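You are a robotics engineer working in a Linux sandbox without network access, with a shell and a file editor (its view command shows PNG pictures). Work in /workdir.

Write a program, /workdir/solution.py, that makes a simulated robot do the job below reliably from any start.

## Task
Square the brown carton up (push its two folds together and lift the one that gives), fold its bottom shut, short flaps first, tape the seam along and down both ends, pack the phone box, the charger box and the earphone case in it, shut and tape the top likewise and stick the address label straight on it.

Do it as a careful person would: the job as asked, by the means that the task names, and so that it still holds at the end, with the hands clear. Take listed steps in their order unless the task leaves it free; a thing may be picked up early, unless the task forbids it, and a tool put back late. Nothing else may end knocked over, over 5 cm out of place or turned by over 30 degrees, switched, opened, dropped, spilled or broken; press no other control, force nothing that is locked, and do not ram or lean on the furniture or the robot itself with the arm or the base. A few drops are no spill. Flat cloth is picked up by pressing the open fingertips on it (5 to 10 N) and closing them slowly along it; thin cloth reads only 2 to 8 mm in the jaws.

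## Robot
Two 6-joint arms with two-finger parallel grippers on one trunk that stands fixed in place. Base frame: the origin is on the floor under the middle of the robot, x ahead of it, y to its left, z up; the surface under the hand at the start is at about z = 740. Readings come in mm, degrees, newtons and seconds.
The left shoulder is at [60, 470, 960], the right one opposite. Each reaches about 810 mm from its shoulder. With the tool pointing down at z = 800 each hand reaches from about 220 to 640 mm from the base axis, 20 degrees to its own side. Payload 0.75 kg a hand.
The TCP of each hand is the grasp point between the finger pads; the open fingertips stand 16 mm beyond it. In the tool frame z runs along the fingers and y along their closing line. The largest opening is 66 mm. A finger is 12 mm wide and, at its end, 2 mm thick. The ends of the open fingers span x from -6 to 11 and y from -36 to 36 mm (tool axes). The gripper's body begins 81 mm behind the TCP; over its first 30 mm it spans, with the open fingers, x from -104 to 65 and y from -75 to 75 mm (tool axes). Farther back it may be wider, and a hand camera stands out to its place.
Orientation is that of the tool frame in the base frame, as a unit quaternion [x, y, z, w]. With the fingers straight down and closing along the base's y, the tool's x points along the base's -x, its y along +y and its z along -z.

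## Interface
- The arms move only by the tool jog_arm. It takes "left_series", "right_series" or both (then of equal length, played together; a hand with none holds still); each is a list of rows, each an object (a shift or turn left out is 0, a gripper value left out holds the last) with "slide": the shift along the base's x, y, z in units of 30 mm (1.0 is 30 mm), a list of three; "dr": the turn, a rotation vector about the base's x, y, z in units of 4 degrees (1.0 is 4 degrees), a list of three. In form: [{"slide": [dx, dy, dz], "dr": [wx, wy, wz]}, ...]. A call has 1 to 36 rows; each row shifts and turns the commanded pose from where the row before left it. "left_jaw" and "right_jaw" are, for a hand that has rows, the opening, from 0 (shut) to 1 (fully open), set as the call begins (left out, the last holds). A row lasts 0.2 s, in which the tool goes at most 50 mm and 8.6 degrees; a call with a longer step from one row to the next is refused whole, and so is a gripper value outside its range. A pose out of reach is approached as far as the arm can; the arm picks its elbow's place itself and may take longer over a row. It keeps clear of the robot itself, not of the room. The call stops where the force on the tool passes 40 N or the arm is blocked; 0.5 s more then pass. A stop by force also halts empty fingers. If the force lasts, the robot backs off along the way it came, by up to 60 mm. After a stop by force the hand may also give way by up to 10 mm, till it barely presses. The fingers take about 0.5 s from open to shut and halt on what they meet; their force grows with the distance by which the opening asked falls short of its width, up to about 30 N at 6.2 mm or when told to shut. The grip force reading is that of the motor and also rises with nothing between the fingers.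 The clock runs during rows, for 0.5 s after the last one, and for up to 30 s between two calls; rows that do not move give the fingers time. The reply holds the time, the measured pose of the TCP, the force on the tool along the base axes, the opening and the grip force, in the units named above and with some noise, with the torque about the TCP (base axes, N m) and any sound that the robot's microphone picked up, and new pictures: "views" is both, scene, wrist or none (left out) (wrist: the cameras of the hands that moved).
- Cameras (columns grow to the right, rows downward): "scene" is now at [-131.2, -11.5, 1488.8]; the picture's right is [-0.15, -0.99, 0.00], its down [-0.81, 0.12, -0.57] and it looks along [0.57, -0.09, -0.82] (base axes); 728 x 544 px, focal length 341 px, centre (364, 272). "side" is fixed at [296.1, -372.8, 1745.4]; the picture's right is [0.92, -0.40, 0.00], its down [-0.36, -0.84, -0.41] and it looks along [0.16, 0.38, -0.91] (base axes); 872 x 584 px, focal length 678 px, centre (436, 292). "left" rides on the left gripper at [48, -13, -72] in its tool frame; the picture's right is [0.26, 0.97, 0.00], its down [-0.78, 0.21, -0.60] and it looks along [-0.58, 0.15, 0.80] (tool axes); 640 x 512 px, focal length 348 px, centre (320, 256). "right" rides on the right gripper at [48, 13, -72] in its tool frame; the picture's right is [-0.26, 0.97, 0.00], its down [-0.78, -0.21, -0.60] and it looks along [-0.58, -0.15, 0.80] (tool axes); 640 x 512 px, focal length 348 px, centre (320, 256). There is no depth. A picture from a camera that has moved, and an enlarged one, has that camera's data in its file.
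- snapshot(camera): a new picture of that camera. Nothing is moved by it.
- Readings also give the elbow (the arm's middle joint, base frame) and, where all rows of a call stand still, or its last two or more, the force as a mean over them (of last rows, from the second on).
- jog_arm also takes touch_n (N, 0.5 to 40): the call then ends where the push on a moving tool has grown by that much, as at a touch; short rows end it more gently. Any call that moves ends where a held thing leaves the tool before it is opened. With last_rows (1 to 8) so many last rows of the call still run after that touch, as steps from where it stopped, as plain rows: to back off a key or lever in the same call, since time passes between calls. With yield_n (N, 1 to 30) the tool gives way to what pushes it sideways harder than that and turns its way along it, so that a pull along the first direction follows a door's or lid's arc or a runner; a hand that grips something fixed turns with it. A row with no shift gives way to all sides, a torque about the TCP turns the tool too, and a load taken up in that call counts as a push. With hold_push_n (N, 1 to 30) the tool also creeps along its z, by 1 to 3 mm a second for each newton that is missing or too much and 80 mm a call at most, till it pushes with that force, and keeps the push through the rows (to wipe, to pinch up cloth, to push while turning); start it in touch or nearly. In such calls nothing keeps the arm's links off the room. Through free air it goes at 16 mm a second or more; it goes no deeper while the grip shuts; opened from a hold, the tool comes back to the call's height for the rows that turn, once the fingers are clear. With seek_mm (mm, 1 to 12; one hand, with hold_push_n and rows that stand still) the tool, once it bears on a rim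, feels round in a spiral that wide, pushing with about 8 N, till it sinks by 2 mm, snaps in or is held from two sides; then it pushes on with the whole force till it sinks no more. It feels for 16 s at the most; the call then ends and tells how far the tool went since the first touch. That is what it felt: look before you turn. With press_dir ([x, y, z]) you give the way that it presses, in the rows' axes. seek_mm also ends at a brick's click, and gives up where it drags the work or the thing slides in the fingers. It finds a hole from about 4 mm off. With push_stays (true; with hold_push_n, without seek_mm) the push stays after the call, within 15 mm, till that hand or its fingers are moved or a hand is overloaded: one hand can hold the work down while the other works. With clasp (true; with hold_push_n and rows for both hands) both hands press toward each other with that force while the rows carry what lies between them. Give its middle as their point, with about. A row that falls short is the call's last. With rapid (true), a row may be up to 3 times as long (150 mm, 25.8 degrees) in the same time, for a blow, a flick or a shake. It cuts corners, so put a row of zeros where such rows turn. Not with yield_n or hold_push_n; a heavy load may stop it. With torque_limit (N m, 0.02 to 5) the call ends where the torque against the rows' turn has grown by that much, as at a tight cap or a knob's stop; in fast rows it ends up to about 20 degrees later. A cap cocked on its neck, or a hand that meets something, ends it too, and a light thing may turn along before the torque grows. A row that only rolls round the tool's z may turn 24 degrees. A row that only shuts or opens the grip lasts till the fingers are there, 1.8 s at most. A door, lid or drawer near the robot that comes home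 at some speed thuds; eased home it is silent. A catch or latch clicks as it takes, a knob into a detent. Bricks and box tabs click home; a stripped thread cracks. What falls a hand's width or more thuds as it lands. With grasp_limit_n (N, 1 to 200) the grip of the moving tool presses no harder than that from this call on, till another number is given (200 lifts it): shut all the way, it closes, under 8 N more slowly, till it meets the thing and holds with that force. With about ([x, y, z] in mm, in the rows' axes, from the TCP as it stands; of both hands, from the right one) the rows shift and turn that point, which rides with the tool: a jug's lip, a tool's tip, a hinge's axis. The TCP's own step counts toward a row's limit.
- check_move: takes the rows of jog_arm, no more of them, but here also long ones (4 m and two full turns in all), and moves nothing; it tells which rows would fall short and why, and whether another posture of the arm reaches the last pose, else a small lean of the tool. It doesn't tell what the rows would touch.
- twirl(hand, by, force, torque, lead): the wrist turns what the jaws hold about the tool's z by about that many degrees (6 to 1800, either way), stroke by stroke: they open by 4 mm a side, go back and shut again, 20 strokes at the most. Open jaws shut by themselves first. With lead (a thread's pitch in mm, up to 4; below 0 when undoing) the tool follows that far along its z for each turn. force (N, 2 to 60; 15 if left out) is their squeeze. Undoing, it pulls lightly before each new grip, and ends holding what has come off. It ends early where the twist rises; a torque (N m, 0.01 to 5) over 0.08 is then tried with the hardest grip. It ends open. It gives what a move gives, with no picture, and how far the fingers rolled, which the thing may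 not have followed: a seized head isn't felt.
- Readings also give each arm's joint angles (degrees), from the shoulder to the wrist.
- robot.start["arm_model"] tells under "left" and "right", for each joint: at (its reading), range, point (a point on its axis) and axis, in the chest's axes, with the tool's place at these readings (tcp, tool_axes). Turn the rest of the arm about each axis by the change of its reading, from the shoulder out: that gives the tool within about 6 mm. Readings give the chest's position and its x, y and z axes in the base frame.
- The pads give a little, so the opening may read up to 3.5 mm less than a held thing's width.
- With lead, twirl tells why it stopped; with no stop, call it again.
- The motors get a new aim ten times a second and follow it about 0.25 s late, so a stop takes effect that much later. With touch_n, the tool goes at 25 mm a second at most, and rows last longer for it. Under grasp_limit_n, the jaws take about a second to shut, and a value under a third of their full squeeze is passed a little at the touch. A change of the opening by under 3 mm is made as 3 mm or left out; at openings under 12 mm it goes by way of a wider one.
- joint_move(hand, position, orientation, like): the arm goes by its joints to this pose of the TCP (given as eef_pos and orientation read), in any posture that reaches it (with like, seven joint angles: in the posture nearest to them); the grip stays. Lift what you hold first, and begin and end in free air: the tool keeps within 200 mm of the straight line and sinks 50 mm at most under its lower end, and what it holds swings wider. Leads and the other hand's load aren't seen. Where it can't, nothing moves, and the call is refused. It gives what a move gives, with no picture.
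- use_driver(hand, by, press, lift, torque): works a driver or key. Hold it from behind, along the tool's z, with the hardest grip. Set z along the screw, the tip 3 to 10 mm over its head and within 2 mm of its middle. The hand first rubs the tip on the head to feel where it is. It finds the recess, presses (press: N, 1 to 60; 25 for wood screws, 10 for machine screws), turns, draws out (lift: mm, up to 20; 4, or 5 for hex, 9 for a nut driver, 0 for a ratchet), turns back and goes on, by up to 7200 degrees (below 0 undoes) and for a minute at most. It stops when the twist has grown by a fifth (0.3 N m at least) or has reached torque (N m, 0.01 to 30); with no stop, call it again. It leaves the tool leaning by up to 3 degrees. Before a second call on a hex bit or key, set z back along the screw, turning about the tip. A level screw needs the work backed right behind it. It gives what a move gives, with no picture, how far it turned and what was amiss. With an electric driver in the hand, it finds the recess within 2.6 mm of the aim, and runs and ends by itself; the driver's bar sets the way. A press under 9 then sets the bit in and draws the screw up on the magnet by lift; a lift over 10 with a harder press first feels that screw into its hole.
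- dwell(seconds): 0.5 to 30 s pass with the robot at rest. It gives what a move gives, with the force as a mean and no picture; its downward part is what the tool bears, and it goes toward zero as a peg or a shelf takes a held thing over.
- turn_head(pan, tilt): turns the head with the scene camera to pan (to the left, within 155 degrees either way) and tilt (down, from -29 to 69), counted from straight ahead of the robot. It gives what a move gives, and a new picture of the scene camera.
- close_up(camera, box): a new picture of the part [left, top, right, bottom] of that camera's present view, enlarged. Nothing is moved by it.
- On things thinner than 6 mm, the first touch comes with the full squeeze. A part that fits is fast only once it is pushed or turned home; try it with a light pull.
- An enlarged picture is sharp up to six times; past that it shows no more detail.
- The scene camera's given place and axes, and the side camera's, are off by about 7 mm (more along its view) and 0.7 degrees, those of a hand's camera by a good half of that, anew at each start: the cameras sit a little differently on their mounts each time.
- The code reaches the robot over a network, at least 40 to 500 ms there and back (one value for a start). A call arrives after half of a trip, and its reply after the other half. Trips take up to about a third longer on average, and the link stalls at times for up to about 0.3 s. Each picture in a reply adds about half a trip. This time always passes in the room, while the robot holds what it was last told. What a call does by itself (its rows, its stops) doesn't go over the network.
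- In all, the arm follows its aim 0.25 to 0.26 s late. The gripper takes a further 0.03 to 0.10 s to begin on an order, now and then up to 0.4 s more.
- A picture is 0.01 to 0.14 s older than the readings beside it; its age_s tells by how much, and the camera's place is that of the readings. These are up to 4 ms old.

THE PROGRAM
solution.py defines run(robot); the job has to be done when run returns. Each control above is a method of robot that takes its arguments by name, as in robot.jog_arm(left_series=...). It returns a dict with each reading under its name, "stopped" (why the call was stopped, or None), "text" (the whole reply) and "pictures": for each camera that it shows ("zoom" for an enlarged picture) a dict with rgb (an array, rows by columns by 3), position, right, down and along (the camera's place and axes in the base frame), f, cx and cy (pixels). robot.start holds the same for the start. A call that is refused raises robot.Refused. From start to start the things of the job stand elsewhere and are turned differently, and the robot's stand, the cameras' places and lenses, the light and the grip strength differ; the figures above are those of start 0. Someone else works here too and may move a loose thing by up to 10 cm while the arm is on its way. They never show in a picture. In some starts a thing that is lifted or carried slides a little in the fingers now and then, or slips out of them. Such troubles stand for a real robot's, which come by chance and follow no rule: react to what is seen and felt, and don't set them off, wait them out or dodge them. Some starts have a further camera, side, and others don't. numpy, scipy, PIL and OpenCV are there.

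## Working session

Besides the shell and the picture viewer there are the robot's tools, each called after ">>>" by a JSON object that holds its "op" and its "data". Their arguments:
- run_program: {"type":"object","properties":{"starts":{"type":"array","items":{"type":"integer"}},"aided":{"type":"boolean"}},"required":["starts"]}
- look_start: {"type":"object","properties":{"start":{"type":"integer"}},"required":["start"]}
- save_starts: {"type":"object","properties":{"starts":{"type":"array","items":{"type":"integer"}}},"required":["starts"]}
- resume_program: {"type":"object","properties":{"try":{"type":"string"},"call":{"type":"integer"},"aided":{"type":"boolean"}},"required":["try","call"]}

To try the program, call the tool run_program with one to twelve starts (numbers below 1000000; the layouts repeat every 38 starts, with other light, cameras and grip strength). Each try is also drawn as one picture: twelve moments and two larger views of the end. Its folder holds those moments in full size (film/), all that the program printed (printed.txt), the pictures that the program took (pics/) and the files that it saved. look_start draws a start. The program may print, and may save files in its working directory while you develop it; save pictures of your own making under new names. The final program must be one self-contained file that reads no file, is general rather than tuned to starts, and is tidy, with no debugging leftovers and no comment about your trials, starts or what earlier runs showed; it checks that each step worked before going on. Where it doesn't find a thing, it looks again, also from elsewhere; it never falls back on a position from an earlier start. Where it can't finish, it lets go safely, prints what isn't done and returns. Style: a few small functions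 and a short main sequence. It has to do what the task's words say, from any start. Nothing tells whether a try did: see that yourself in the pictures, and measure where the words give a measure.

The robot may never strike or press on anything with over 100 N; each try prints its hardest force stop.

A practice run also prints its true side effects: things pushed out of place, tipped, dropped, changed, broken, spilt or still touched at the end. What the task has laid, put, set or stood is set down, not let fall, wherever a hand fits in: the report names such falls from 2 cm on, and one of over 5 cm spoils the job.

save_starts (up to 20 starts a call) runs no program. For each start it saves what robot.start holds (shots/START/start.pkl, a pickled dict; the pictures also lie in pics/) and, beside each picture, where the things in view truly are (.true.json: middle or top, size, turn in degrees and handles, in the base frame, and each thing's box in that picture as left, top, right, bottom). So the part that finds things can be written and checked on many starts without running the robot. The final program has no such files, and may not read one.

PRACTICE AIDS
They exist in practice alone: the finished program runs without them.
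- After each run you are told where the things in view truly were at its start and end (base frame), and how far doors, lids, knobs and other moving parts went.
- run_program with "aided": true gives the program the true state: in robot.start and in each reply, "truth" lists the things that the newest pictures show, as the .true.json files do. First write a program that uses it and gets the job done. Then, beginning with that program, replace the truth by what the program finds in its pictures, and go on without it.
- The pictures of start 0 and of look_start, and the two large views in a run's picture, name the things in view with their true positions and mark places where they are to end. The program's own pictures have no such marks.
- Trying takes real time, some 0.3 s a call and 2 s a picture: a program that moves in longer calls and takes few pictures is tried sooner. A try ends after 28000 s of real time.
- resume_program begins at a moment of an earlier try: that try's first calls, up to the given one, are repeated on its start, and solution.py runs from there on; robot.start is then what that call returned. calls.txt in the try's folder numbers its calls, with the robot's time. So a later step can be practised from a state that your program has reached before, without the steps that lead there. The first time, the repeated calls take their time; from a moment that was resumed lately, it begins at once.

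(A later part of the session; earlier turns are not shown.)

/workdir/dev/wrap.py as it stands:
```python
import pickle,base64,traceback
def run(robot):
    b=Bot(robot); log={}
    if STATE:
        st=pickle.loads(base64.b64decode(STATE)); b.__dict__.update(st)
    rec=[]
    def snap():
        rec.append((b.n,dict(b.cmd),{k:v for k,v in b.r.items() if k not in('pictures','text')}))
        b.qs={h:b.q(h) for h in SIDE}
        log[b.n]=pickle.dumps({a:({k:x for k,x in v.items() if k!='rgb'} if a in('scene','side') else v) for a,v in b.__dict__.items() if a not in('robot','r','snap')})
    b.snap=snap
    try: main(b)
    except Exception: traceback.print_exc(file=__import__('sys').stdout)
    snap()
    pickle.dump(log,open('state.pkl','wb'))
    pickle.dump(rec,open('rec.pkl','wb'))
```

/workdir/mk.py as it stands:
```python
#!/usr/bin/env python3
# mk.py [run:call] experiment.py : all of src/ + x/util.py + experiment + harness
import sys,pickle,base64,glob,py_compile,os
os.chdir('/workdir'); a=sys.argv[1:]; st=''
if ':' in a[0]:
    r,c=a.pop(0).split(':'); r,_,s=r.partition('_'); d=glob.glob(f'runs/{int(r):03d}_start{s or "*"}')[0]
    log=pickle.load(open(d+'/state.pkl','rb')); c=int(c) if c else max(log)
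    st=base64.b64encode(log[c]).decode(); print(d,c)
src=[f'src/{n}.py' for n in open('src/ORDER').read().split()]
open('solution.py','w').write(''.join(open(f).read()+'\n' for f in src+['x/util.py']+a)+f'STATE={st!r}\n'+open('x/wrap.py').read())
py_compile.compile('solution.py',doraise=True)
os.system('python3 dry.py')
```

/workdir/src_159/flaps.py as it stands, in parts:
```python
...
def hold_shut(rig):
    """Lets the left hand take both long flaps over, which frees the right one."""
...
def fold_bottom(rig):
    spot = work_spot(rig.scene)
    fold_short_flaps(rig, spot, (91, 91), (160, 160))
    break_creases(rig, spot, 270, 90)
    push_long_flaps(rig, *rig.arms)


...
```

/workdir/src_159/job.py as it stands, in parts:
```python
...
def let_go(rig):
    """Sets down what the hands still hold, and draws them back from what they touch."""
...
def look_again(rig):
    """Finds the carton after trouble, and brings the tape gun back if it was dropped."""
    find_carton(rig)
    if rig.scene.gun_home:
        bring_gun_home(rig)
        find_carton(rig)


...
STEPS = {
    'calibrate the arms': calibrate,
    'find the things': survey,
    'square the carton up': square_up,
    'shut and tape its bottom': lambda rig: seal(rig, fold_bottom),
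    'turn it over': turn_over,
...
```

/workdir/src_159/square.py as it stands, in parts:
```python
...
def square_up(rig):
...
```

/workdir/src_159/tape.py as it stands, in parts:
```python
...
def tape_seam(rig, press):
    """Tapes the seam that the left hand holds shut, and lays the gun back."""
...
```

View /workdir/tmp/a.png

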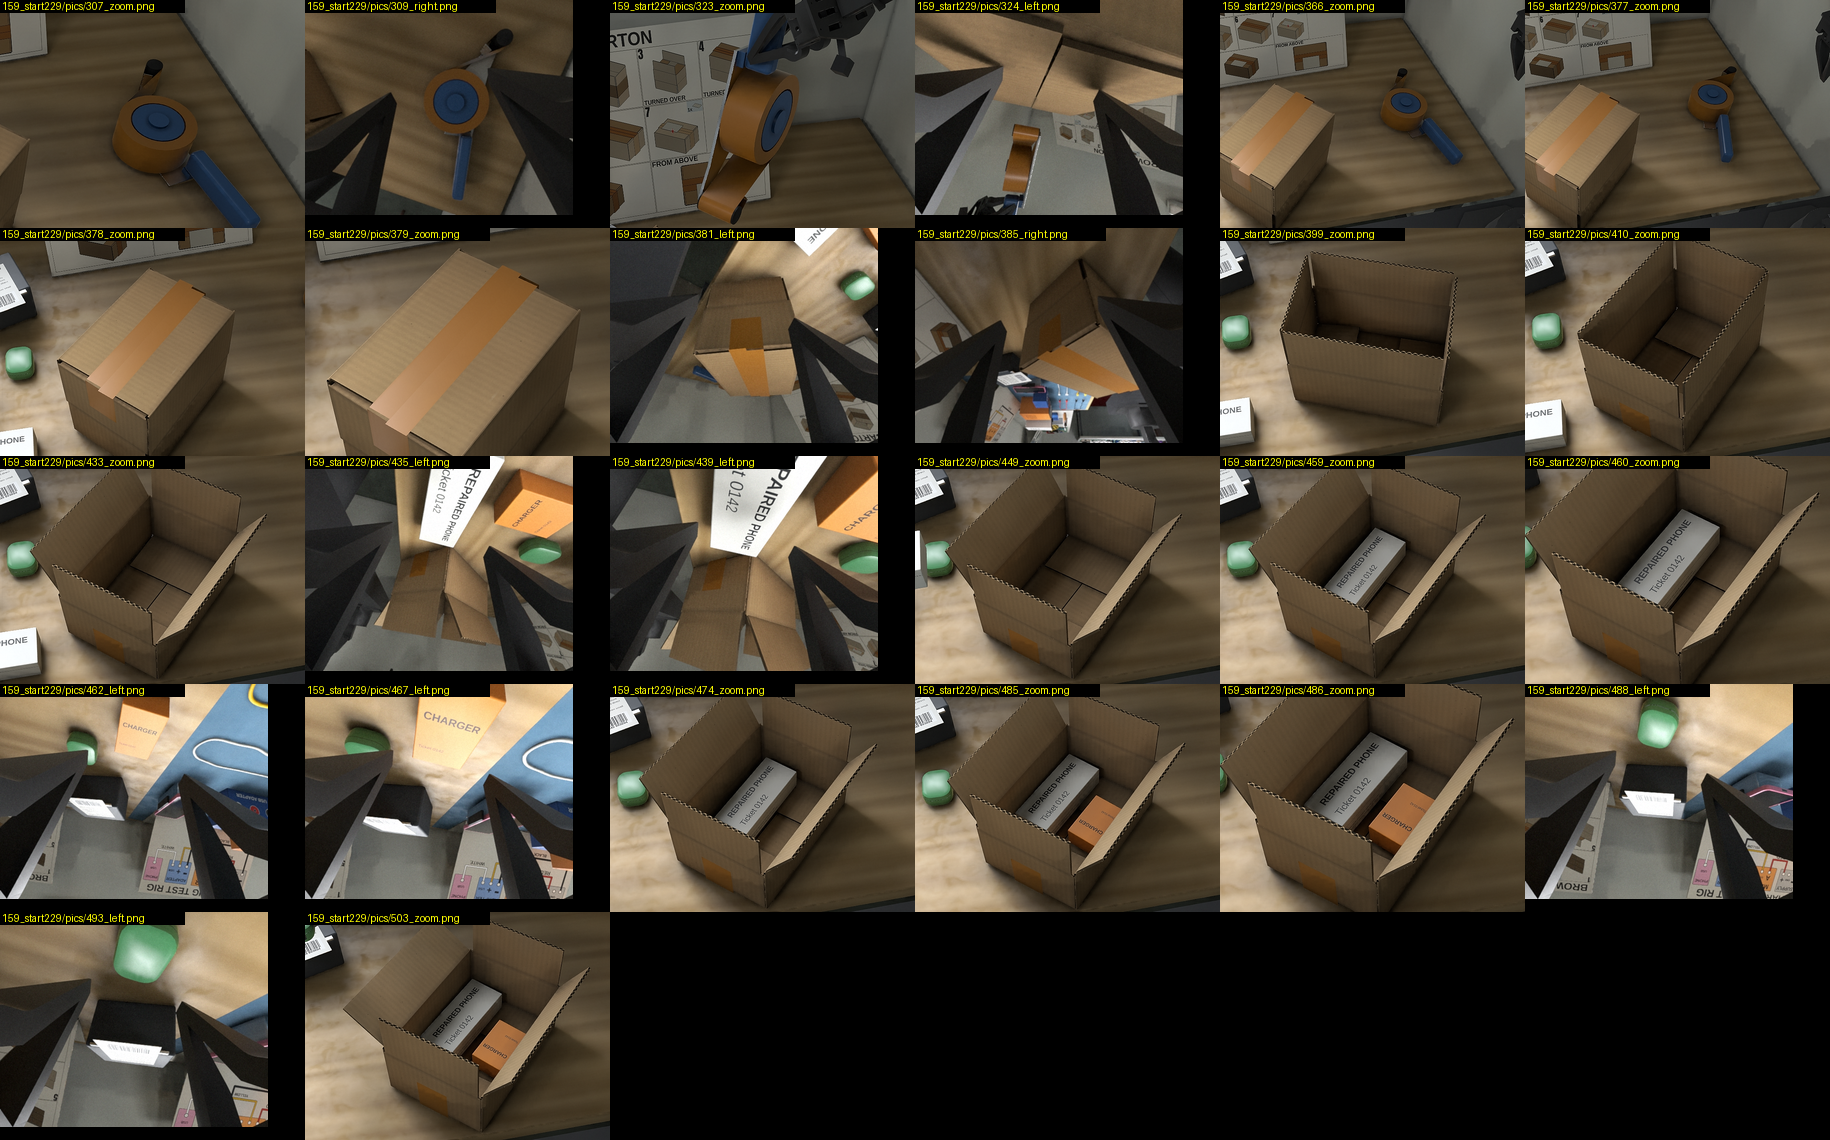

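```bash
cd /workdir && cat src/goods.py
```

```text
# ---------------------------------------------------------------- goods

FLOOR, OVER_FLAPS, GOOD_WEIGHT = TABLE + 7, TABLE + 220, 1.0
# Where each good goes in the carton: how far along the seam, how far beyond it, and at what height it comes to rest.
STOWAGE = {'phone box': (-26, 34, FLOOR), 'charger box': (-18, -37, FLOOR), 'earphone case': (0, 30, FLOOR + 34)}
HUES = {'phone box': 0.045, 'charger box': 0.145, 'earphone case': 0.09}     # by how much each stands out from the card at least
# A hand with its fingers either side of a good, tipped by lean toward the good's length and by slant about it.
Grip = namedtuple('Grip', 'arm good lean slant', defaults=(0,))


def gap(thing, others):
    """The least room on the table between a thing, which may be at many places, and others."""
    rooms = []
    for other in others:
        axes = np.array([way for along in (thing.along, other.along) for way in (along, cross(Z, along))])
        extents = np.abs(axes @ axes.T) @ vec(*thing.size[:2], *other.size[:2]) / 2
        rooms.append((np.abs((thing.centre - other.centre) @ axes.T) - extents).max(-1))
    return np.min(rooms, axis=0)


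def aspects(good):
    """A good as it lies for a hand that comes from either end, or from either side if the jaws span its length."""
    length, width, height = good.size
    turned = Thing(good.centre, cross(Z, good.along), (width, length, height))
    return [aspect._replace(along=aspect.along * way) for aspect in [good, turned][:1 + (length < 60)] for way in (1, -1)]


def pose_for(grip):
    good, lean = grip.good, grip.lean
    height = max(6 + lean / 8 + abs(grip.slant) / 2, good.size[2] - 17)
    return Pose(good.centre + height * Z, turn(good.along, grip.slant) @ leaning(good.along, lean, x=good.along))


def usable(grip, others):
    low = pose_for(grip)
    poses, opening = (low, shifted(low, 50 * Z)), min(66, grip.good.size[1] + 16)
    return (all(map(grip.arm.reaches, poses)) and all(grip.arm.clearance(pose, others, opening) > 3 for pose in poses)
            and gap(grip.good, [other for other in others if other.size[2] > 60]) > -3)


def grips_on(rig, good, others, leans=(20, 28, 10, 38, 45), slants=(0, 10, -10, 16, -16)):
    """The ways to grip a good where it lies, the handiest first, except those that have missed."""
    for slant, lean, aspect, arm in product(slants if good.size[1] < 55 else (0,), leans, aspects(good), rig.arms):
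        grip = Grip(arm, aspect, lean, slant)
        if (aspect.along @ arm.homeward(good.centre) > -0.4 and usable(grip, others)
                and all(row_count(pose_for(grip), miss, 8, 6) > 1 for miss in rig.scene.misses)):
            yield grip


def as_seen(grip, good):
    """The same grip on a good that lies a little otherwise."""
    return grip._replace(good=max(aspects(good), key=lambda aspect: aspect.along @ grip.good.along))


def take(rig, name, grip):
    """Grips a good and gives the grip it is held with; None if that did not work out."""
    arm = grip.arm
    rig.retire(rig.arms[arm is rig.left])
    rig.swing({arm: arm.raised(shifted(pose_for(grip), 45 * grip.good.along), 100)}, jaws={arm: grip.good.size[1] + 16})
    for height in (50, 25):
        if not confirm(rig, arm, name, *rig.scene.goods[name][:2]):
            break
        grip = as_seen(grip, rig.scene.goods[name])
        rig.reach({arm: shifted(pose_for(grip), height * Z)}, speed=15, jaws={arm: grip.good.size[1] + 16})
    else:
        pose = pose_for(grip)
        del rig.scene.goods[name]
        rig.move({arm: shifted(pose, 7 * Z)}, speed=6); rig.show(f'down {grip.lean} {grip.slant}',arm)
        if arm.lag()[2] > -7:
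            rig.move({arm: pose}, speed=6)
            rig.grip(arm, 0, grasp_limit_n=18); rig.show('shut',arm)
            if abs(arm.width + 1.5 - grip.good.size[1]) < 6:
                third = pose.R.T @ grip.good.along * grip.good.size[0] / 3
                arm.hold(arm.pose, GOOD_WEIGHT, [(-third, 25), (third, 25)])
                return grip
            rig.grip(arm, 66, grasp_limit_n=200)
        rig.scene.misses.append(pose)
    rig.move({arm: arm.raised(arm.target, 70)})
    return None


def put_down(rig, grip):
    arm, pose = grip.arm, pose_for(grip)
    rig.move({arm: arm.raised(arm.target, 50)})
    rig.swing({arm: arm.raised(pose, 100)})
    rig.reach({arm: shifted(pose, 25 * Z)})
    rig.move({arm: shifted(pose, -2 * Z)}, speed=8)
    arm.release()
    rig.grip(arm, grip.good.size[1] + 14, grasp_limit_n=200)
    rig.move({arm: [shifted(pose, 50 * Z), arm.raised(pose, 120)]})


def lies_in_carton(rig, name):
    """Looks into the open carton for the hue of a good."""
    def stands_out(view):
        places, contrast = contrasts(view, kind._replace(tint=kind.tint - np.mean(kind.tint)), box.top, (110, 110))
        inside = np.all(np.abs((places - box.top[:2]) @ np.c_[box.along, cross(Z, box.along)][:2]) < (85, 52), axis=-1); inlook(rig,name,view,contrast[inside].max())
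        return contrast[inside].max()

    box, kind = rig.scene.box, KINDS[name]
    return any(stands_out(views[-1]) > HUES[name] for views in views_of(rig, box.top - 40 * Z, 180))


def stow(rig, name, grip):
    """Lowers the held good into the carton, with the hand slanted so that it fits between the flaps."""
    def pose(part, height):
        slant = -0.43 * aside * part
        p = at_height(box.top, height + source.p[2] - TABLE + width / 2 * abs(sin(slant)))
        return Pose(p + t * ramp(part, 0.3, -15, 1, along) + cross(t, Z) * aside * part, turn(t, slant) @ leaning(t, 28, x=t))

    arm, source, width = grip.arm, pose_for(grip), grip.good.size[1]
    rig.move({arm: arm.raised(source, OVER_FLAPS - source.p[2])})
    box = find_box(rig, rig.scene.box)
    t, (along, aside, floor) = box.along, STOWAGE[name]
    inside = [pose(0.3, box.top[2] + 20), pose(0.5, box.top[2] - 16), pose(1, max(floor + 10, FLOOR + 46)), pose(1, floor - 2)]
    above = arm.raised(inside[0], OVER_FLAPS - inside[0].p[2])
    rig.swing({arm: above})
    rig.reach({arm: inside[0]}, speed=15); psee(rig,'0',name,box,arm)
    rig.move({arm: inside[1:]}, speed=8); psee(rig,'in',name,box,arm)
    arm.release()
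    rig.grip(arm, width + 8, grasp_limit_n=200)
    rig.move({arm: inside[-2::-1] + [above]}, speed=12); psee(rig,'out',name,box,arm)


def packing_zone(scene, margin=0):
    """Where the carton stands with its flaps spread."""
    return Thing(packing_spot(scene), SEAM, (LONG + 10 + 2 * margin, SHORT + 80 + 2 * margin, WALL + FLAP + 4))


def zones_in_use(scene):
    """Where the carton and the hands will be before the goods are packed."""
    goal = flat_goal(scene)
    return flat_route(scene)[2::2] + [Thing(goal, Y, (400, 260)), Thing(goal + 215 * Y, Y, (90, 50)),
                                      Thing(work_spot(scene) + 15 * SEAM, SEAM, (290, 190))]


class Clearing:
    """Plans how to shift the goods out of the zones in use, to places from which they can be packed."""

    def __init__(self, rig, in_use):
        self.rig, self.scene = rig, (scene := rig.scene)
        self.in_use, self.box = in_use, packing_zone(scene, 6 if scene.box else 0)
        self.spots = np.array([(x, y, TABLE) for x in scene.edge + np.arange(30, 350, 10) for y in np.arange(-400, scene.mat, 10)
                               if norm((x, -abs(y)) - SHOULDER[:2]) < 610])
        self.bounds = [Thing(vec(scene.edge - 500, 0, TABLE), X, (1000, 4000)),
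                       Thing(vec(0, scene.mat + 520, TABLE), X, (4000, 1000)),
                       block_round(scene.gun, 40), scene.placard._replace(centre=scene.placard.centre - 15 * X)]

    def packable(self, name, goods, leans=(28, 20, 38)):
        later = [good for other, good in goods.items() if list(STOWAGE).index(other) > list(STOWAGE).index(name)]
        return any(grips_on(self.rig, goods[name], later + self.scene.feeder + [self.box], leans, (0,)))

    def untidiness(self, name, goods):
        return 2 if gap(goods[name], self.in_use) < -2 else not self.packable(name, goods)

    def shifts(self, name, goods):
        """Grips to take a good with and to put it down with: at the nearest free place, the foremost and the hindmost."""
        good, others = goods[name], [goods[other] for other in goods if other != name] + self.scene.feeder
        sources = list(islice(grips_on(self.rig, good, others + [self.scene.carton]), 8))
        places = []
        for along in (good.along, X, Y, level(45), level(135)):
            anywhere = Thing(self.spots, along, good.size)
            free = (gap(anywhere, self.in_use + self.bounds + [self.scene.carton]) > 7) & (gap(anywhere, others) > 15)
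            places += [Thing(spot, along, good.size) for spot in self.spots[free]]
        for order in (lambda p: norm(p - good.centre), lambda p: p[0] - p[1] / 4, lambda p: -p[0] - p[1]):
            options = ((source, Grip(source.arm, aspect, source.lean), place)
                       for place in sorted(places if sources else [], key=lambda place: order(place.centre))
                       if self.packable(name, {**goods, name: place}, (28, 20))
                       for source in sources for aspect in aspects(place) if aspect.size == source.good.size)
            yield from islice((option for option in options if usable(option[1], others + [self.scene.carton])), 1)

    def plan(self):
        """The fewest shifts, as (name, grip to take, grip to put down), that leave the goods as tidy as can be."""
        trials = [([], self.scene.goods)]
        best, least = [], math.inf
        for moves, goods in trials:
            untidiness = sum(self.untidiness(name, goods) for name in goods)
            if untidiness < least:
                best, least = moves, untidiness
            if not least:
                break
            for name in [name for name in goods if all(name != move[0] for move in moves)]:
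                trials += [(moves + [(name, source, goal)], {**goods, name: place})
                           for source, goal, place in self.shifts(name, goods)]
        return best

    def slides(self, name):
        """Paths, as {arm: poses}, for fingertips that slide a good which can't be gripped to where it can."""
        good = self.scene.goods[name]
        others = [thing for thing in self.scene.obstacles() if thing is not good]
        if not self.untidiness(name, self.scene.goods) or any(grips_on(self.rig, good, others)):
            return
        for distance, way in product((40, 70, 100), compass(16)):
            stops = good.centre + np.outer(np.linspace(0, distance, 5), way)
            rooms = [gap(good._replace(centre=stops), [other]) for other in others + self.bounds]
            blocked = any(room.min() < min(room[0] - 1, 5) for room in rooms)
            if blocked or not any(grips_on(self.rig, good._replace(centre=stops[-2]), others)):
                continue
            for shift, arm, lean in product((0, 0.25, -0.25), self.rig.arms, (15, 30, 45)):
                home, on_top = arm.homeward(good.centre), good.along * good.size[0] * shift + Z * good.size[2]
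                path = [Pose(stop + on_top, leaning(home, lean, x=home)) for stop in stops]
                if all(arm.reaches(pose) and arm.clearance(pose, others, 0) > 3 for pose in path):
                    yield {arm: path}


def fetch(rig, name, grip, deliver):
    """Picks a good up and delivers it; after trouble it is set down where it was."""
    arm = grip.arm
    try:
        if grip := take(rig, name, grip):
            rig.move({arm: shifted(arm.target, 50 * Z)}, speed=15)
            deliver(grip)
    except Dropped:
        rig.move({arm: arm.raised(arm.target, max(0, OVER_FLAPS - arm.target.p[2]))}, jaws={arm: 50}, grasp_limit_n=200)
    except Trouble:
        if arm.load:
            rig.move({arm: arm.raised(arm.target, 80)})
            put_down(rig, grip)
        raise
    if name not in rig.scene.goods:
        rig.scene.places[name] = arm.pose.p


def clear_the_way(rig, in_use):
    goods = rig.scene.goods
    for _ in range(8):
        clearing = Clearing(rig, in_use)
        if moves := clearing.plan():
            name, source, goal = moves[0]
            fetch(rig, name, source, lambda grip: put_down(rig, goal))
        elif slide := next(((name, paths) for name in goods for paths in clearing.slides(name)), None):
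            name, paths = slide
            rig.retire()
            drag(rig, paths, 5)
            del goods[name]
        else:
            break
        if name not in goods:
            find(rig, name)


def pack_good(rig, name):
    scene = rig.scene
    for _ in range(7):
        if name not in scene.goods:
            if lies_in_carton(rig, name):
                return
            find(rig, name)
        spread_long_flaps(rig)
        others = [good for other, good in scene.goods.items() if other != name] + scene.feeder + [scene.carton]
        if grip := next(grips_on(rig, scene.goods[name], others, (28, 20, 38, 24, 33)), None):
            fetch(rig, name, grip, lambda grip: stow(rig, name, grip))
            find_box(rig, scene.box)
        else:
            shift_carton(rig, packing_spot(scene) - 110 * Y)
            clear_the_way(rig, [packing_zone(scene)])
    raise Trouble(f'the {name} cannot be picked up')
```

```bash
cd /workdir && P=runs/159_start229/pics; sed -n 40,265p runs/159_start229/calls.txt | awk '{printf "%s:%.1f%s ", $1, $2-p, ($4=="jog_arm"?"":substr($4,1,2)); p=$2}'; python3 mont.py tmp/a.png 6 0.42 $(ls $P/*.png | awk -F/ '{split($4,a,"_"); if (a[1]+0>=75 && a[1]+0<=295) print}'); cat src/square.py
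```

```text
40:91.1sn 41:1.9 42:0.5sn 43:4.3 44:0.4sn 45:3.3 46:0.5sn 47:2.2 48:0.4sn 49:2.5 50:0.5sn 51:2.7 52:15.6 53:0.5sn 54:0.6cl 55:5.8cl 56:3.9cl 57:2.9cl 58:3.9cl 59:8.7cl 60:10.4 61:0.4sn 62:3.3 63:1.1 64:1.1 65:1.3 66:0.5sn 67:2.7 68:1.5 69:1.5 70:2.1 71:1.8 72:1.3 73:1.6 74:1.5 75:1.1 76:1.9 77:1.8 78:2.1 79:3.8 80:0.5cl 81:7.9 82:0.5sn 83:3.4 84:1.1 85:1.2 86:1.1 87:0.4sn 88:2.9 89:1.2 90:1.1 91:1.2 92:1.5 93:1.4 94:2.5 95:1.8 96:1.3 97:2.2 98:1.5 99:1.1 100:1.1 101:1.3 102:1.7 103:1.7 104:2.3 105:3.9 106:0.4cl 107:7.6 108:1.7 109:1.3 110:1.2 111:1.1 112:1.5 113:4.0 114:2.1 115:4.7 116:0.4cl 117:8.6 118:1.3 119:1.1 120:1.1 121:1.1 122:1.6 123:1.1 124:1.1 125:1.1 126:1.2 127:1.2 128:1.1 129:2.8 130:1.7 131:2.9 132:1.7 133:3.0 134:4.6 135:2.8 136:2.7 137:0.5cl 138:17.6cl 139:4.1cl 140:3.0cl 141:6.4 142:1.3 143:1.4 144:1.3 145:1.5 146:1.5 147:1.1 148:1.1 149:1.2 150:1.0 151:2.8 152:1.8 153:1.3 154:1.5 155:1.7 156:2.0 157:7.1 158:30.9dw 159:30.9dw 160:5.0 161:1.7 162:2.4 163:5.2 164:0.4cl 165:8.9 166:1.7 167:1.1 168:1.1 169:2.1 170:2.2 171:4.9 172:7.0 173:1.1 174:2.1 175:1.9 176:2.4 177:4.2 178:0.4cl 179:6.4 180:2.0 181:1.1 182:1.9 183:5.2 184:2.1 185:2.2 186:2.1 187:4.6 188:0.4cl 189:5.5 190:2.0 191:2.1 192:5.1 193:2.1 194:1.9 195:2.2 196:3.9 197:0.4cl 198:7.0 199:1.4 200:1.1 201:1.1 202:3.7 203:2.0 204:2.5 205:3.1 206:25.9dw 207:3.1 208:5.0 209:0.4cl 210:6.7 211:2.0 212:1.1 213:1.3 214:1.1 215:2.4 216:4.3 217:1.9 218:2.5 219:2.0 220:5.2 221:0.4cl 222:7.7 223:1.9 224:1.1 225:1.1 226:2.0 227:4.9 228:2.0 229:2.1 230:1.9 231:5.1 232:0.4cl 233:7.1 234:1.3 235:1.1 236:1.1 237:1.1 238:3.2 239:1.7 240:10.9dw 241:0.4cl 242:5.6 243:1.6 244:3.7 245:1.1 246:1.1 247:1.1 248:3.0 249:2.5 250:4.5 251:0.5cl 252:9.0 253:0.4sn 254:9.6 255:1.4 256:1.2 257:1.2 258:1.5 259:2.1 260:3.8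 261:1.9 262:1.5 263:2.8 264:0.4cl 265:14.1 # ---------------------------------------------------------------- squaring up

SEAM = level(137)       # how the seam runs while the carton is worked on
FLAT = 10               # up to this opening the carton counts as flat
FLAT_SIZE = (LONG + SHORT, WALL + 2 * FLAP)


def work_spot(scene):
    """Where the carton stands, within reach of both hands, while its bottom is shut."""
    return vec(max(372, scene.edge + 68), -106, TABLE)


def packing_spot(scene):
    x = work_spot(scene)[0]
    return vec(x, -SHOULDER[1] - math.sqrt(638 ** 2 - (x - SHOULDER[0]) ** 2), TABLE)


def flat_goal(scene):
    """Where the flat carton is squared up: clear of the label feeder, and with room for a hand between it and the tape gun."""
    def merit(goal):
        return min(gap(Thing(goal, Y, FLAT_SIZE), scene.feeder), 42) - norm(goal - usual) / 6

    least = vec(scene.edge + 64, (scene.gun.p + scene.gun.R @ GUN_HANDLE)[1] + 340, TABLE)
    usual = np.maximum(vec(375, -190, TABLE), least)
    return max((np.maximum(usual - (x, y, 0), least) for x, y in product(range(0, 46, 9), range(0, 61, 10))), key=merit)


def ramp(x, *points):
    """Piecewise linear in x, through points given as x, y, x, y, ..."""
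    return float(np.interp(x, points[::2], points[1::2]))


def in_step(moments):
    """A list of {arm: pose} as {arm: list of poses}."""
    return {arm: [moment[arm] for moment in moments] for arm in moments[0]}


def drag_paths(arm, stops):
    """The paths of a hand's fingertips on those points of the flat carton that it reaches at all stops."""
    paths = []
    for length, width in product(np.linspace(-160, 160, 9), np.linspace(-100, 100, 5)):
        points = [centre + along * length + cross(along, Z) * width + 12 * Z for centre, along, _ in stops]
        home = arm.homeward(points[0])
        options = ([Pose(p, leaning(home, lean, x=home)) for p in points] for lean in (12, 25, 34, 41, 47))
        paths += islice((path for path in options if all(pose.p[0] > 290 and arm.reaches(pose) for pose in path)), 1)
    return paths


def flat_route(scene):
    """The flat carton step by step on the way to its goal, which bends toward the robot to get round the label feeder."""
    def route(bend):
        return [Thing(flat.centre + (goal - flat.centre) * s - bend * sin(180 * s) * X, level(90 - swing * (1 - s)), flat.size)
                for s in np.linspace(0, 1, 11)]

    def room(stops):
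        return sum(min(gap(stop, scene.feeder[1:]), stop.centre[0] - scene.edge - 40, 18) for stop in stops)

    flat, goal = scene.carton, flat_goal(scene)
    swing = wrap(90 - yaw_of(flat.along))
    return route(max(range(0, 76, 15), key=lambda bend: room(route(bend)) - bend / 5))


def plan_drag(rig, route):
    """Paths for both hands that take the flat carton as far along its route as they can; else one for the right hand."""
    def merit(paths):
        points = np.array([[pose.p for pose in path] for path in paths])
        apart = points[0] - points[-1]
        return min(norm(apart[0]), 300) - norm(points[:, 0].mean(0) - route[0].centre) - 1000 * (apart[:, 1].min() < 170)

    for arms, stops in product((rig.arms, [rig.right]), (route[::2], route[:8], route[:6], route[:4])):
        best = max(product(*(drag_paths(arm, stops) for arm in arms)), key=merit, default=None)
        if best and (len(arms) == 1 or merit(best) > 0):
            return dict(zip(arms, best))
    raise Trouble('the flat carton is out of reach')


def drag(rig, paths, press):
    """Slides a thing along the table under the fingertips."""
    rig.swing({arm: arm.raised(path[0], 100) for arm, path in paths.items()}, jaws={arm: 0 for arm in paths})
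    rig.reach({arm: shifted(path[0], 12 * Z) for arm, path in paths.items()})
    rig.move({arm: shifted(path[0], ZERO, -press * Z) for arm, path in paths.items()}, speed=8)
    rig.move({arm: [shifted(b, ZERO, 1.6 * (b.p - a.p) / max(norm(b.p - a.p), 4) - press * Z) for a, b in zip(path, path[1:])]
              for arm, path in paths.items()}, speed=12)
    rig.move({arm: [path[-1], arm.raised(path[-1], 100)] for arm, path in paths.items()})


def at_folds(rig, corner, along, angle=0.0, tilt=0.0, force=0.0, out=0.0, up=0.0):
    """Both hands at the folds of the tube that is open by angle and stands on its lower corner, tilted."""
    left = corner + LONG * (along * cos(tilt) + Z * sin(tilt))
    right = corner + SHORT * (Z * sin(angle - tilt) - along * cos(angle - tilt))
    push = force * unit(left - right)
    lean_left, lean_right = ramp(left[2] - TABLE, 5, 29, 45, 48), ramp(angle, 7, 28, 40, 40)
    return {rig.left: Pose(left + along * out + Z * up, leaning(along, lean_left, x=cross(Z, along)), -push * min(1, tilt / 4)),
            rig.right: Pose(right - along * (out + 5) + Z * (up + 3), leaning(-along, lean_right, x=-along), push)}


def squeeze_open(rig, tube):
    """Pushes the folds together, lifting the right one, until the tube is bent well past square."""
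    def hands(*state, **offsets):
        poses = at_folds(rig, corner, along, *state, **offsets)
        return {arm: shifted(pose, errors[arm], pose.force) for arm, pose in poses.items()}

    (left, right), (corner, along, opening) = rig.arms, tube
    start, errors = opening if opening > FLAT else 0, dict.fromkeys(rig.arms, ZERO)
    rig.swing(hands(start, out=13, up=90), jaws={left: 0, right: 30})
    rig.reach(hands(start, out=13, up=40))
    rig.move(hands(start, out=13, up=9), speed=15)
    if start:
        rig.feel({left: -Z})
        errors = {left: left.pose.p - hands()[left].p, right: 13 * along}
        rig.move({right: hands(start, 0, 3)[right]}, speed=5)
    else:
        rig.feel({left: -Z, right: -Z})
        hover = Pose(right.pose.p + 0.5 * Z, right.target.R)
        rig.move({right: [hover, shifted(hover, along * ((left.pose.p - hover.p) @ along - LONG - SHORT + 8))]}, speed=6)
        rig.move({right: Pose(right.pose.p, hover.R, 10 * along)}, speed=4)
        errors = {arm: arm.pose.p - pose.p for arm, pose in hands().items()}
        for angle, force in ((3, 13), (7, 14), (7, 26), (15, 15)):
            rig.move({right: hands(angle, 0, force)[right]}, speed=5)
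    rig.move(in_step([hands(angle, ramp(angle, max(15, start), 0, 125, 35), ramp(angle, 30, 11, 60, 5))
                      for angle in (22, 30, 50, 70, 90, 110, 128) if angle > start]), speed=8)
    rig.wait(60)
    rig.move(in_step([hands(120, 22, 2), hands(108, 11), hands(92, 4), hands(85, 2, out=5)]), speed=8)
    rig.move(hands(90, out=40, up=40), speed=12)
    rig.move({arm: shifted(arm.target, vec(0, 50 * arm.side, 150)) for arm in rig.arms})


def stand_on_top_flaps(rig, tube, spot):
    """Takes the lying tube by its upper bottom flap and stands it bottom up."""
    hand, along, away = rig.right, tube.along, cross(tube.along, Z)
    pinch = roof_of(tube) - away * (WALL / 2 + FLAP - 34)
    height = WALL + 2 * FLAP - 34

    def pitched(degrees):
        return frame(away * cos(degrees) - Z * sin(degrees), x=-along)

    R = pitched(28)
    before = Pose(pinch - 75 * R[:, 2], R)
    rig.swing({hand: shifted(before, 60 * Z)}, jaws={hand: 66})
    rig.reach({hand: before})
    rig.move({hand: Pose(pinch - 8 * Z, R)}, speed=15)
    rig.move({hand: Pose(pinch + 8 * Z, R)}, jaws={hand: 0}, speed=4, rest=2)
    hanging = vec(392, -110, TABLE + height + 30)
    rig.move({hand: [Pose(pinch + (hanging - pinch) * s + Z * 50 * sin(180 * s), pitched(28 + 62 * s))
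                     for s in np.linspace(0.1, 1, 10)]}, speed=15)
    start, swing = hanging - away * SHORT / 2, wrap(yaw_of(-SEAM) - yaw_of(along))
    path = [Pose(start + (at_height(spot, start[2]) - start) * s + turn(Z, swing * s) @ away * (SHORT + CARD) / 2,
                 turn(Z, swing * s) @ pitched(90)) for s in np.linspace(0.1, 1, 10)]
    rig.reach({hand: path})
    rig.move({hand: shifted(path[-1], -32 * Z, -Z)}, speed=6)
    rig.grip(hand, 40)
    rig.move({hand: shifted(path[-1], 60 * Z)}, speed=15)
    return Box(at_height(spot, TABLE + FLAP + WALL), SEAM, -6)


def line_flat_up(rig):
    """Brings the flat carton to where it is squared up."""
    goal = flat_goal(rig.scene)
    for press in (5, 7, 9, 11, 11, 11, 11):
        flat = rig.scene.carton
        if norm(flat.centre - goal) < 14 and abs(wrap(yaw_of(flat.along) - 90)) < 5:
            return
        drag(rig, plan_drag(rig, flat_route(rig.scene)), press)
        find_flat(rig)
    raise Trouble('the flat carton does not slide')


def square_up(rig):
    scene = rig.scene
    for _ in range(4):
        if scene.box or scene.tube.opening > 75:
            break
        for _ in range(2 if scene.tube.opening < FLAT else 0):
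            clear_the_way(rig, zones_in_use(scene))
            line_flat_up(rig)
        squeeze_open(rig, scene.tube)
        find_tube(rig)
    else:
        raise Trouble('the carton does not open')
    if not scene.box:
        box = stand_on_top_flaps(rig, scene.tube, work_spot(scene))
        scene.carton = Thing(work_spot(scene), SEAM, (LONG + 40, SHORT + 60, WALL + 2 * FLAP))
        find_box(rig, box, reach=60, swing=25)
```

View /workdir/tmp/a.png

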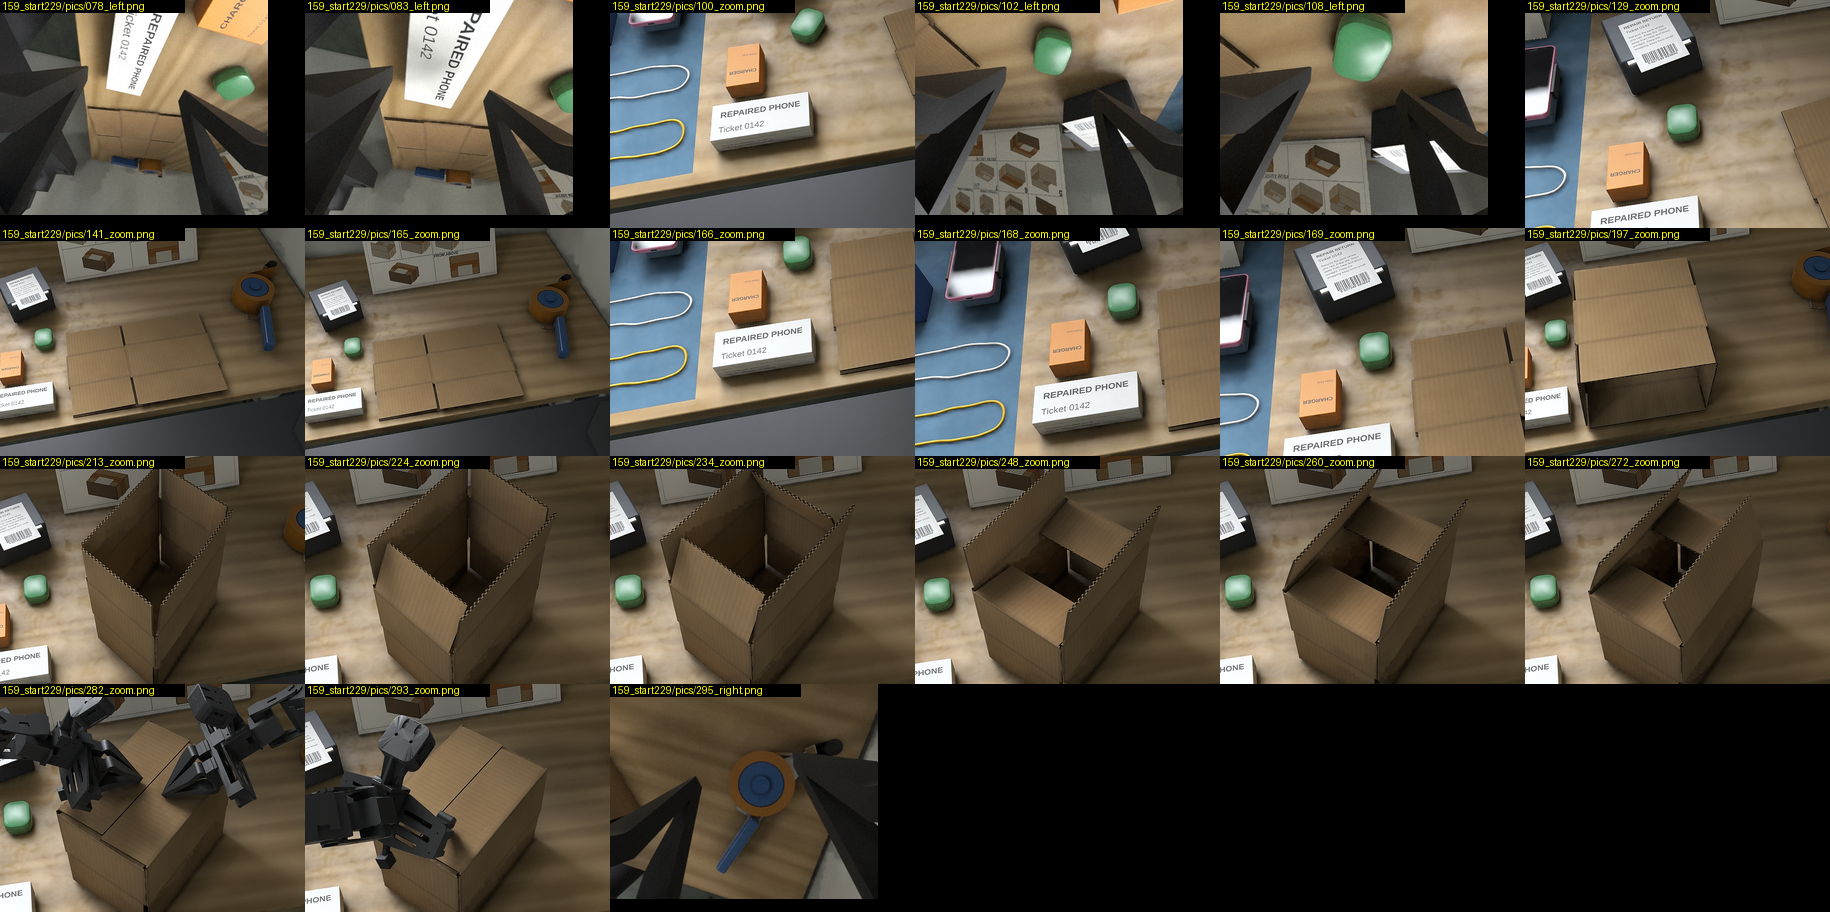

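```bash
cd /workdir && cat x/m1.py; grep -n "def job" -A14 x/util.py; cat > x/m2.py <<'E'
def main(b):
    for name,step in list(STEPS.items())[:4]:
        step(b)
E
./mk.py x/m2.py | tail -1; grep -n "def gsee" -A4 x/util.py | cut -c1-60
```

```text
def main(b): job(b)
129:def job(b,first=0,last=99):
130-    for name,step in list(STEPS.items())[first:last]:
131-        if 'DRY' not in globals(): print(f'== {b.n} {name} {b.r["time"]:.0f}s')
132-        if not attempt(b,step): print('FAIL',b.n,name); return
dry 25 ok 167
41:def gsee(b,tag,box,end=None):
42-    if 'DRY' in globals() or not b.T: return
43-    h=b.right; g=true_gun(b,h.pose.R); c,t,w=true_box(b);
44-    pr(' ',b.n,tag,'r',B.T@(g.p-at_height(c,box.top[2]+2)
45-def fsee(b,tag):
```

>>> {"op": "run_program", "data": {"starts": [243,233], "aided": true}}

```text
start 243: the program ran to its end; ended at 276 s after 134 calls; force stops 1, the hardest at 45 N; side effects: none; picture: runs/160_start243/film.png
truly, at the start (base frame, mm): phone box middle [309.0, 155.0, 757.0], turned -82.0 degrees; brown carton inside top [460.0, -73.0, 818.0], turned -155.0 degrees; charger box middle [494.0, 137.0, 757.0], turned 31.0 degrees; earphone case middle [297.0, 31.0, 752.0], turned 95.0 degrees; address label middle [590.0, 89.0, 815.0], turned -87.0 degrees; brown carton back wall middle [342.0, -174.0, 751.0], turned to 178.0 degrees (shut 90.0, open 0.0); brown carton back bottom flap middle [305.0, -96.0, 751.0], turned to 0.0 degrees (shut 90.0, open 0.0); brown carton back top flap middle [378.0, -253.0, 751.0], turned to 0.0 degrees (shut 90.0, open 0.0); brown carton front bottom flap middle [441.0, -33.0, 742.0], turned to 0.0 degrees (shut 90.0, open 0.0); brown carton left wall middle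 [509.0, -96.0, 748.0], turned to 2.0 degrees (shut 90.0, open 0.0); brown carton left bottom flap middle [475.0, -21.0, 748.0], turned to 0.0 degrees (shut 90.0, open 0.0); brown carton front top flap middle [514.0, -189.0, 742.0], turned to 0.0 degrees (shut 90.0, open 0.0); yellow banana plug middle [347.0, 533.0, 746.0], turned 0.0 degrees; yellow banana plug middle [303.0, 533.0, 746.0], turned 0.0 degrees; white usb plug middle [408.0, 531.0, 744.0], turned 0.0 degrees; brown carton left top flap middle [544.0, -171.0, 748.0], turned to 0.0 degrees (shut 90.0, open 0.0)
truly, at the end (base frame, mm): brown carton middle [373.0, -42.0, 742.0], turned -94.0 degrees; phone box middle [298.0, 162.0, 757.0], turned -90.0 degrees; brown carton inside top [331.0, -39.0, 818.0], turned -94.0 degrees; charger box middle [502.0, 172.0, 757.0], turned 30.0 degrees; earphone case middle [366.0, 170.0, 752.0], turned -180.0 degrees; address label middle [590.0, 89.0, 815.0], turned -87.0 degrees; brown carton left wall middle [376.0, -7.0, 748.0], turned to 2.0 degrees (shut 90.0, open 0.0); brown carton right wall middle [360.0, -227.0, 744.0], turned to 2.0 degrees (shut 90.0, open 0.0); brown carton left top flap middle [458.0, -13.0, 748.0], turned to 0.0 degrees (shut 90.0, open 0.0); brown carton left bottom flap middle [293.0, -1.0, 748.0], turned to 0.4 degrees (shut 90.0, open 0.0); brown carton right top flap middle [442.0, -233.0, 744.0], turned to -0.1 degrees (shut 90.0, open 0.0); brown carton right bottom flap middle [278.0, -221.0, 744.0], turned to -0.0 degrees (shut 90.0, open 0.0); brown carton back wall middle [362.0, -192.0, 751.0], turned to 178.0 degrees (shut 90.0, open 0.0); brown carton front top flap middle [459.0, -48.0, 742.0], turned to 0.0 degrees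 (shut 90.0, open 0.0); brown carton back top flap middle [448.0, -198.0, 751.0], turned to 0.5 degrees (shut 90.0, open 0.0); brown carton back bottom flap middle [276.0, -186.0, 751.0], turned to 0.0 degrees (shut 90.0, open 0.0)
truly, parts that move: brown carton back wall turns from 90 (shut) to 0 (open) degrees: 178 at the start, 178 to 178 on the way, 178 at the end; brown carton back bottom flap turns from 90 (shut) to 0 (open) degrees: 0 at the start, 0 to 0 on the way, 0 at the end; brown carton back top flap turns from 90 (shut) to 0 (open) degrees: 0 at the start, 0 to 0.6 on the way, 0.5 at the end; brown carton front bottom flap turns from 90 (shut) to 0 (open) degrees: 0 at the start, 0 to 0 on the way, -0 at the end; brown carton left wall turns from 90 (shut) to 0 (open) degrees: 2 at the start, 2 to 2 on the way, 2 at the end; brown carton left bottom flap turns from 90 (shut) to 0 (open) degrees: 0 at the start, 0 to 0.4 on the way, 0.4 at the end; brown carton front top flap turns from 90 (shut) to 0 (open) degrees: 0 at the start, 0 to 0 on the way, 0 at the end; brown carton left top flap turns from 90 (shut) to 0 (open) degrees: 0 at the start, 0 to 0 on the way, 0 at the end
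STOP 134 stopped in row 8 (right hand): the force on the tool passed its limit at 45 N (the readings are from after the
FAIL 134 Trouble('stopped in row 8 (right hand): the force on the tool passed its limit at 45 N (the readings are from after the  move:344 < squeeze_open:1348 < square_up:1409
FAIL 134 Trouble('stopped in row 8 (right hand): the force on the tool passed its limit at 45 N (the readings are from after the  move:344 < squeeze_open:1348 < square_up:1409
  134 end l [386 81 740] lag [0 0 0] [-2 4 4] 0 r [357 -317 745] lag [0 0 0] [-2 -1 4] 29

start 233: the program ran to its end; ended at 736 s after 298 calls; force stops 0; side effects: none; picture: runs/160_start233/film.png
truly, at the start (base frame, mm): brown carton middle [453.0, -129.0, 742.0], turned -84.0 degrees; phone box middle [297.0, 137.0, 757.0], turned 84.0 degrees; brown carton inside top [411.0, -134.0, 818.0], turned -84.0 degrees; charger box middle [415.0, 207.0, 757.0], turned -87.0 degrees; earphone case middle [478.0, 84.0, 752.0], turned 155.0 degrees; address label middle [604.0, 146.0, 815.0], turned -95.0 degrees; brown carton left bottom flap middle [367.0, -103.0, 748.0], turned to 0.0 degrees (shut 90.0, open 0.0); brown carton front bottom flap middle [367.0, -138.0, 742.0], turned to 0.0 degrees (shut 90.0, open 0.0); brown carton left wall middle [449.0, -95.0, 748.0], turned to 2.0 degrees (shut 90.0, open 0.0); brown carton back bottom flap middle [383.0, -288.0, 751.0], turned to 0.0 degrees (shut 90.0, open 0.0); brown carton back wall middle [468.0, -279.0, 751.0], turned to 178.0 degrees (shut 90.0, open 0.0); brown carton left top flap middle [531.0, -86.0, 748.0], turned to 0.0 degrees (shut 90.0, open 0.0); yellow test lead middle [325.0, 386.0, 743.0];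 brown carton front top flap middle [539.0, -120.0, 742.0], turned to 0.0 degrees (shut 90.0, open 0.0)
truly, at the end (base frame, mm): brown carton middle [428.0, -56.0, 864.0], turned 135.0 degrees; phone box middle [285.0, 143.0, 757.0], turned -96.0 degrees; brown carton inside top [374.0, -110.0, 906.0], turned 135.0 degrees; charger box middle [415.0, 207.0, 757.0], turned -87.0 degrees; earphone case middle [478.0, 84.0, 752.0], turned 155.0 degrees; address label middle [604.0, 146.0, 815.0], turned -95.0 degrees; yellow banana plug middle [303.0, 533.0, 746.0], turned 0.0 degrees; yellow banana plug middle [347.0, 533.0, 746.0], turned 0.0 degrees; white usb plug middle [408.0, 531.0, 744.0], turned 0.0 degrees; yellow test lead middle [325.0, 386.0, 743.0]; white usb plug middle [452.0, 531.0, 744.0], turned 0.0 degrees; white test lead middle [430.0, 389.0, 742.0]; blue tape gun middle [531.0, -528.0, 769.0], turned 5.0 degrees; brown carton back wall middle [315.0, -159.0, 864.0], turned to 92.6 degrees (shut 90.0, open 0.0); brown carton left bottom flap middle [424.0, -159.0, 907.0], turned to 91.8 degrees (shut 90.0, open 0.0); brown carton back bottom flap middle [342.0, -133.0, 912.0], turned to 90.4 degrees (shut 90.0, open 0.0)
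truly, parts that move: brown carton left bottom flap turns from 90 (shut) to 0 (open) degrees: 0 at the start, 0 to 151.2 on the way, 91.8 at the end; brown carton front bottom flap turns from 90 (shut) to 0 (open) degrees: 0 at the start, -5.5 to 90.4 on the way, 90.4 at the end; brown carton left wall turns from 90 (shut) to 0 (open) degrees: 2 at the start, 2 to 135 on the way, 87.4 at the end; brown carton back bottom flap turns from 90 (shut) to 0 (open) degrees: 0 at the start, -20.4 to 90.5 on the way, 90.4 at the end; brown carton back wall turns from 90 (shut) to 0 (open) degrees: 178 at the start, 45 to 178 on the way, 92.6 at the end; brown carton left top flap turns from 90 (shut) to 0 (open) degrees: 0 at the start, 0 to 0 on the way, -0 at the end; brown carton front top flap turns from 90 (shut) to 0 (open) degrees: 0 at the start, -1.5 to 1.9 on the way, 0.3 at the end; brown carton back top flap turns from 90 (shut) to 0 (open) degrees: 0 at the start, -1 to 2.4 on the way, 0.8 at the end
291 box [367 -110] 134 -4 [88 91 96 98] 38 e [-2 1] -1 th 87 [-8 1 4 8]
   tape 57 [[70 69 67] [18 19 21]]
```

```bash
cd /workdir && tail -12 runs/160_start243/log.txt | cut -c1-170; grep -n " r \[" runs/160_start233/log.txt | cut -c1-120 | head -24; cat > x/m2.py <<'E'
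def main(b):
    if 'DRY' in globals(): return
    let_go(b); look_again(b); square_up(b)
    fold_bottom(b); hold_shut(b); tape_seam(b,9)
E
./mk.py 160_243:134 x/m2.py | tail -1
```

```text
60 confirm phon l True [1 -1 0] 56
65 confirm phon l True [1 -1 0] 49
  69 down 20 0 l [313 154 762] lag [0 0 0] [0 0 3] 66
  71 shut l [313 154 755] lag [0 0 0] [0 1 2] 57
83 confirm earp l True [0 0 0] 53
85 confirm earp l True [0 -1 -1] 43
  88 down 20 0 l [299 30 755] lag [1 1 1] [-2 4 3] 66
  90 shut l [297 29 746] lag [3 1 2] [-4 4 2] 57
122 flat [370 -116] 86 40 e [-1 1] 0
STOP 134 stopped in row 8 (right hand): the force on the tool passed its limit at 45 N (the readings are from after the
FAIL 134 Trouble('stopped in row 8 (right hand): the force on the tool passed its limit at 45 N (the readings are from after the  move:344 < squeeze_open:1348 < square_up
  134 end l [386 81 740] lag [0 0 0] [-2 4 4] 0 r [357 -317 745] lag [0 0 0] [-2 -1 4] 29
14:  136 bent [56 -7 0 0] th 83 [368 -105] 137 2 r [0 1 -2] 4
16:  148 bent [27 -7 54 -6] th 83 [376 -106] 136 3 r [1 2 -4] 10
18:  159 level [92 -7 88 -2] th 87 [378 -102] 135 l [0 1 2] 12 r [-2 0 3] 7
19:  165 deep [156 -8 151 -1] th 89 [378 -102] 136 l [3 3 -2] 5 r [0 -1 -3] 13
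25:  195 before [95 20 92 20] th 88 [366 -114] 136 l [0 0 1] 14 r [-1 -1 0] 9
26:  196 90 [95 90 92 90] th 87 [371 -113] 134 l [2 -1 0] 15 r [0 -1 1] 9
27:  197 pressed [95 90 92 90] th 87 [371 -113] 134 l [2 0 0] 21 r [0 0 1] 16
29:  207 across [95 90 92 90] th 87 [369 -116] 134 l [1 1 0] 23 r [1 0 0] 16
32:  222 gripped r [482 -552 749] lag [0 1 1] [-6 1 2] 22
36:  235 gripped r [487 -507 752] lag [-2 2 0] [-4 2 4] 22
38:  242 [-140 -52 -46] r [-135 -8 -26] al -49 lag [-1 7 -14] box [0 0] 
39:  245 [-125 -52 -46 8] r [-127 -1 -46] al -46 lag [1 0 -2] box [0 0] rip
40:  246 [-125 -8 -35 8] r [-126 -6 -7] al -33 lag [-7 2 -4] box [0 0] rip
41:  247 [-125 -2 -35 8] r [-121 -8 4] al -34 lag [-12 4 -11] box [0 0] rip
42:  248 [-125 1 -35 6] r [-99 -8 19] al -39 lag [-24 4 -13] box [0 0] 
43:  249 [-95 12 -25 1 9] r [-90 1 11] al -26 lag [4 -5 12] box [0 0] rip
44:  250 [-70 12 -11 1 9] r [-61 -7 12] al -12 lag [2 -2 1] box [0 0] rip
45:  251 [-45 12 1 1 9] r [-33 -7 11] al -1 lag [-1 1 -2] box [0 0] rip
46:  252 [-15 12 8 1 9] r [-7 -11 11] al 6 lag [4 4 0] box [0 0] rip
47:  260 [15 12 14 1 9] r [27 -7 11] al 12 lag [0 6 -1] box [0 0] rip
48:  261 [45 12 23 1 9] r [53 -3 11] al 23 lag [2 4 -1] box [0 0] rip
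49:  262 [72 12 33 1 9] r [80 -2 12] al 33 lag [0 2 0] box [0 0] rip
50:  263 [95 12 40 1 9] r [102 -6 12] al 41 lag [-2 5 1] box [0 0] rip
51:  264 [101 12 42 1 9] r [107 -4 12] al 43 lag [-3 5 1] box [0 0] 
runs/160_start243 134
```

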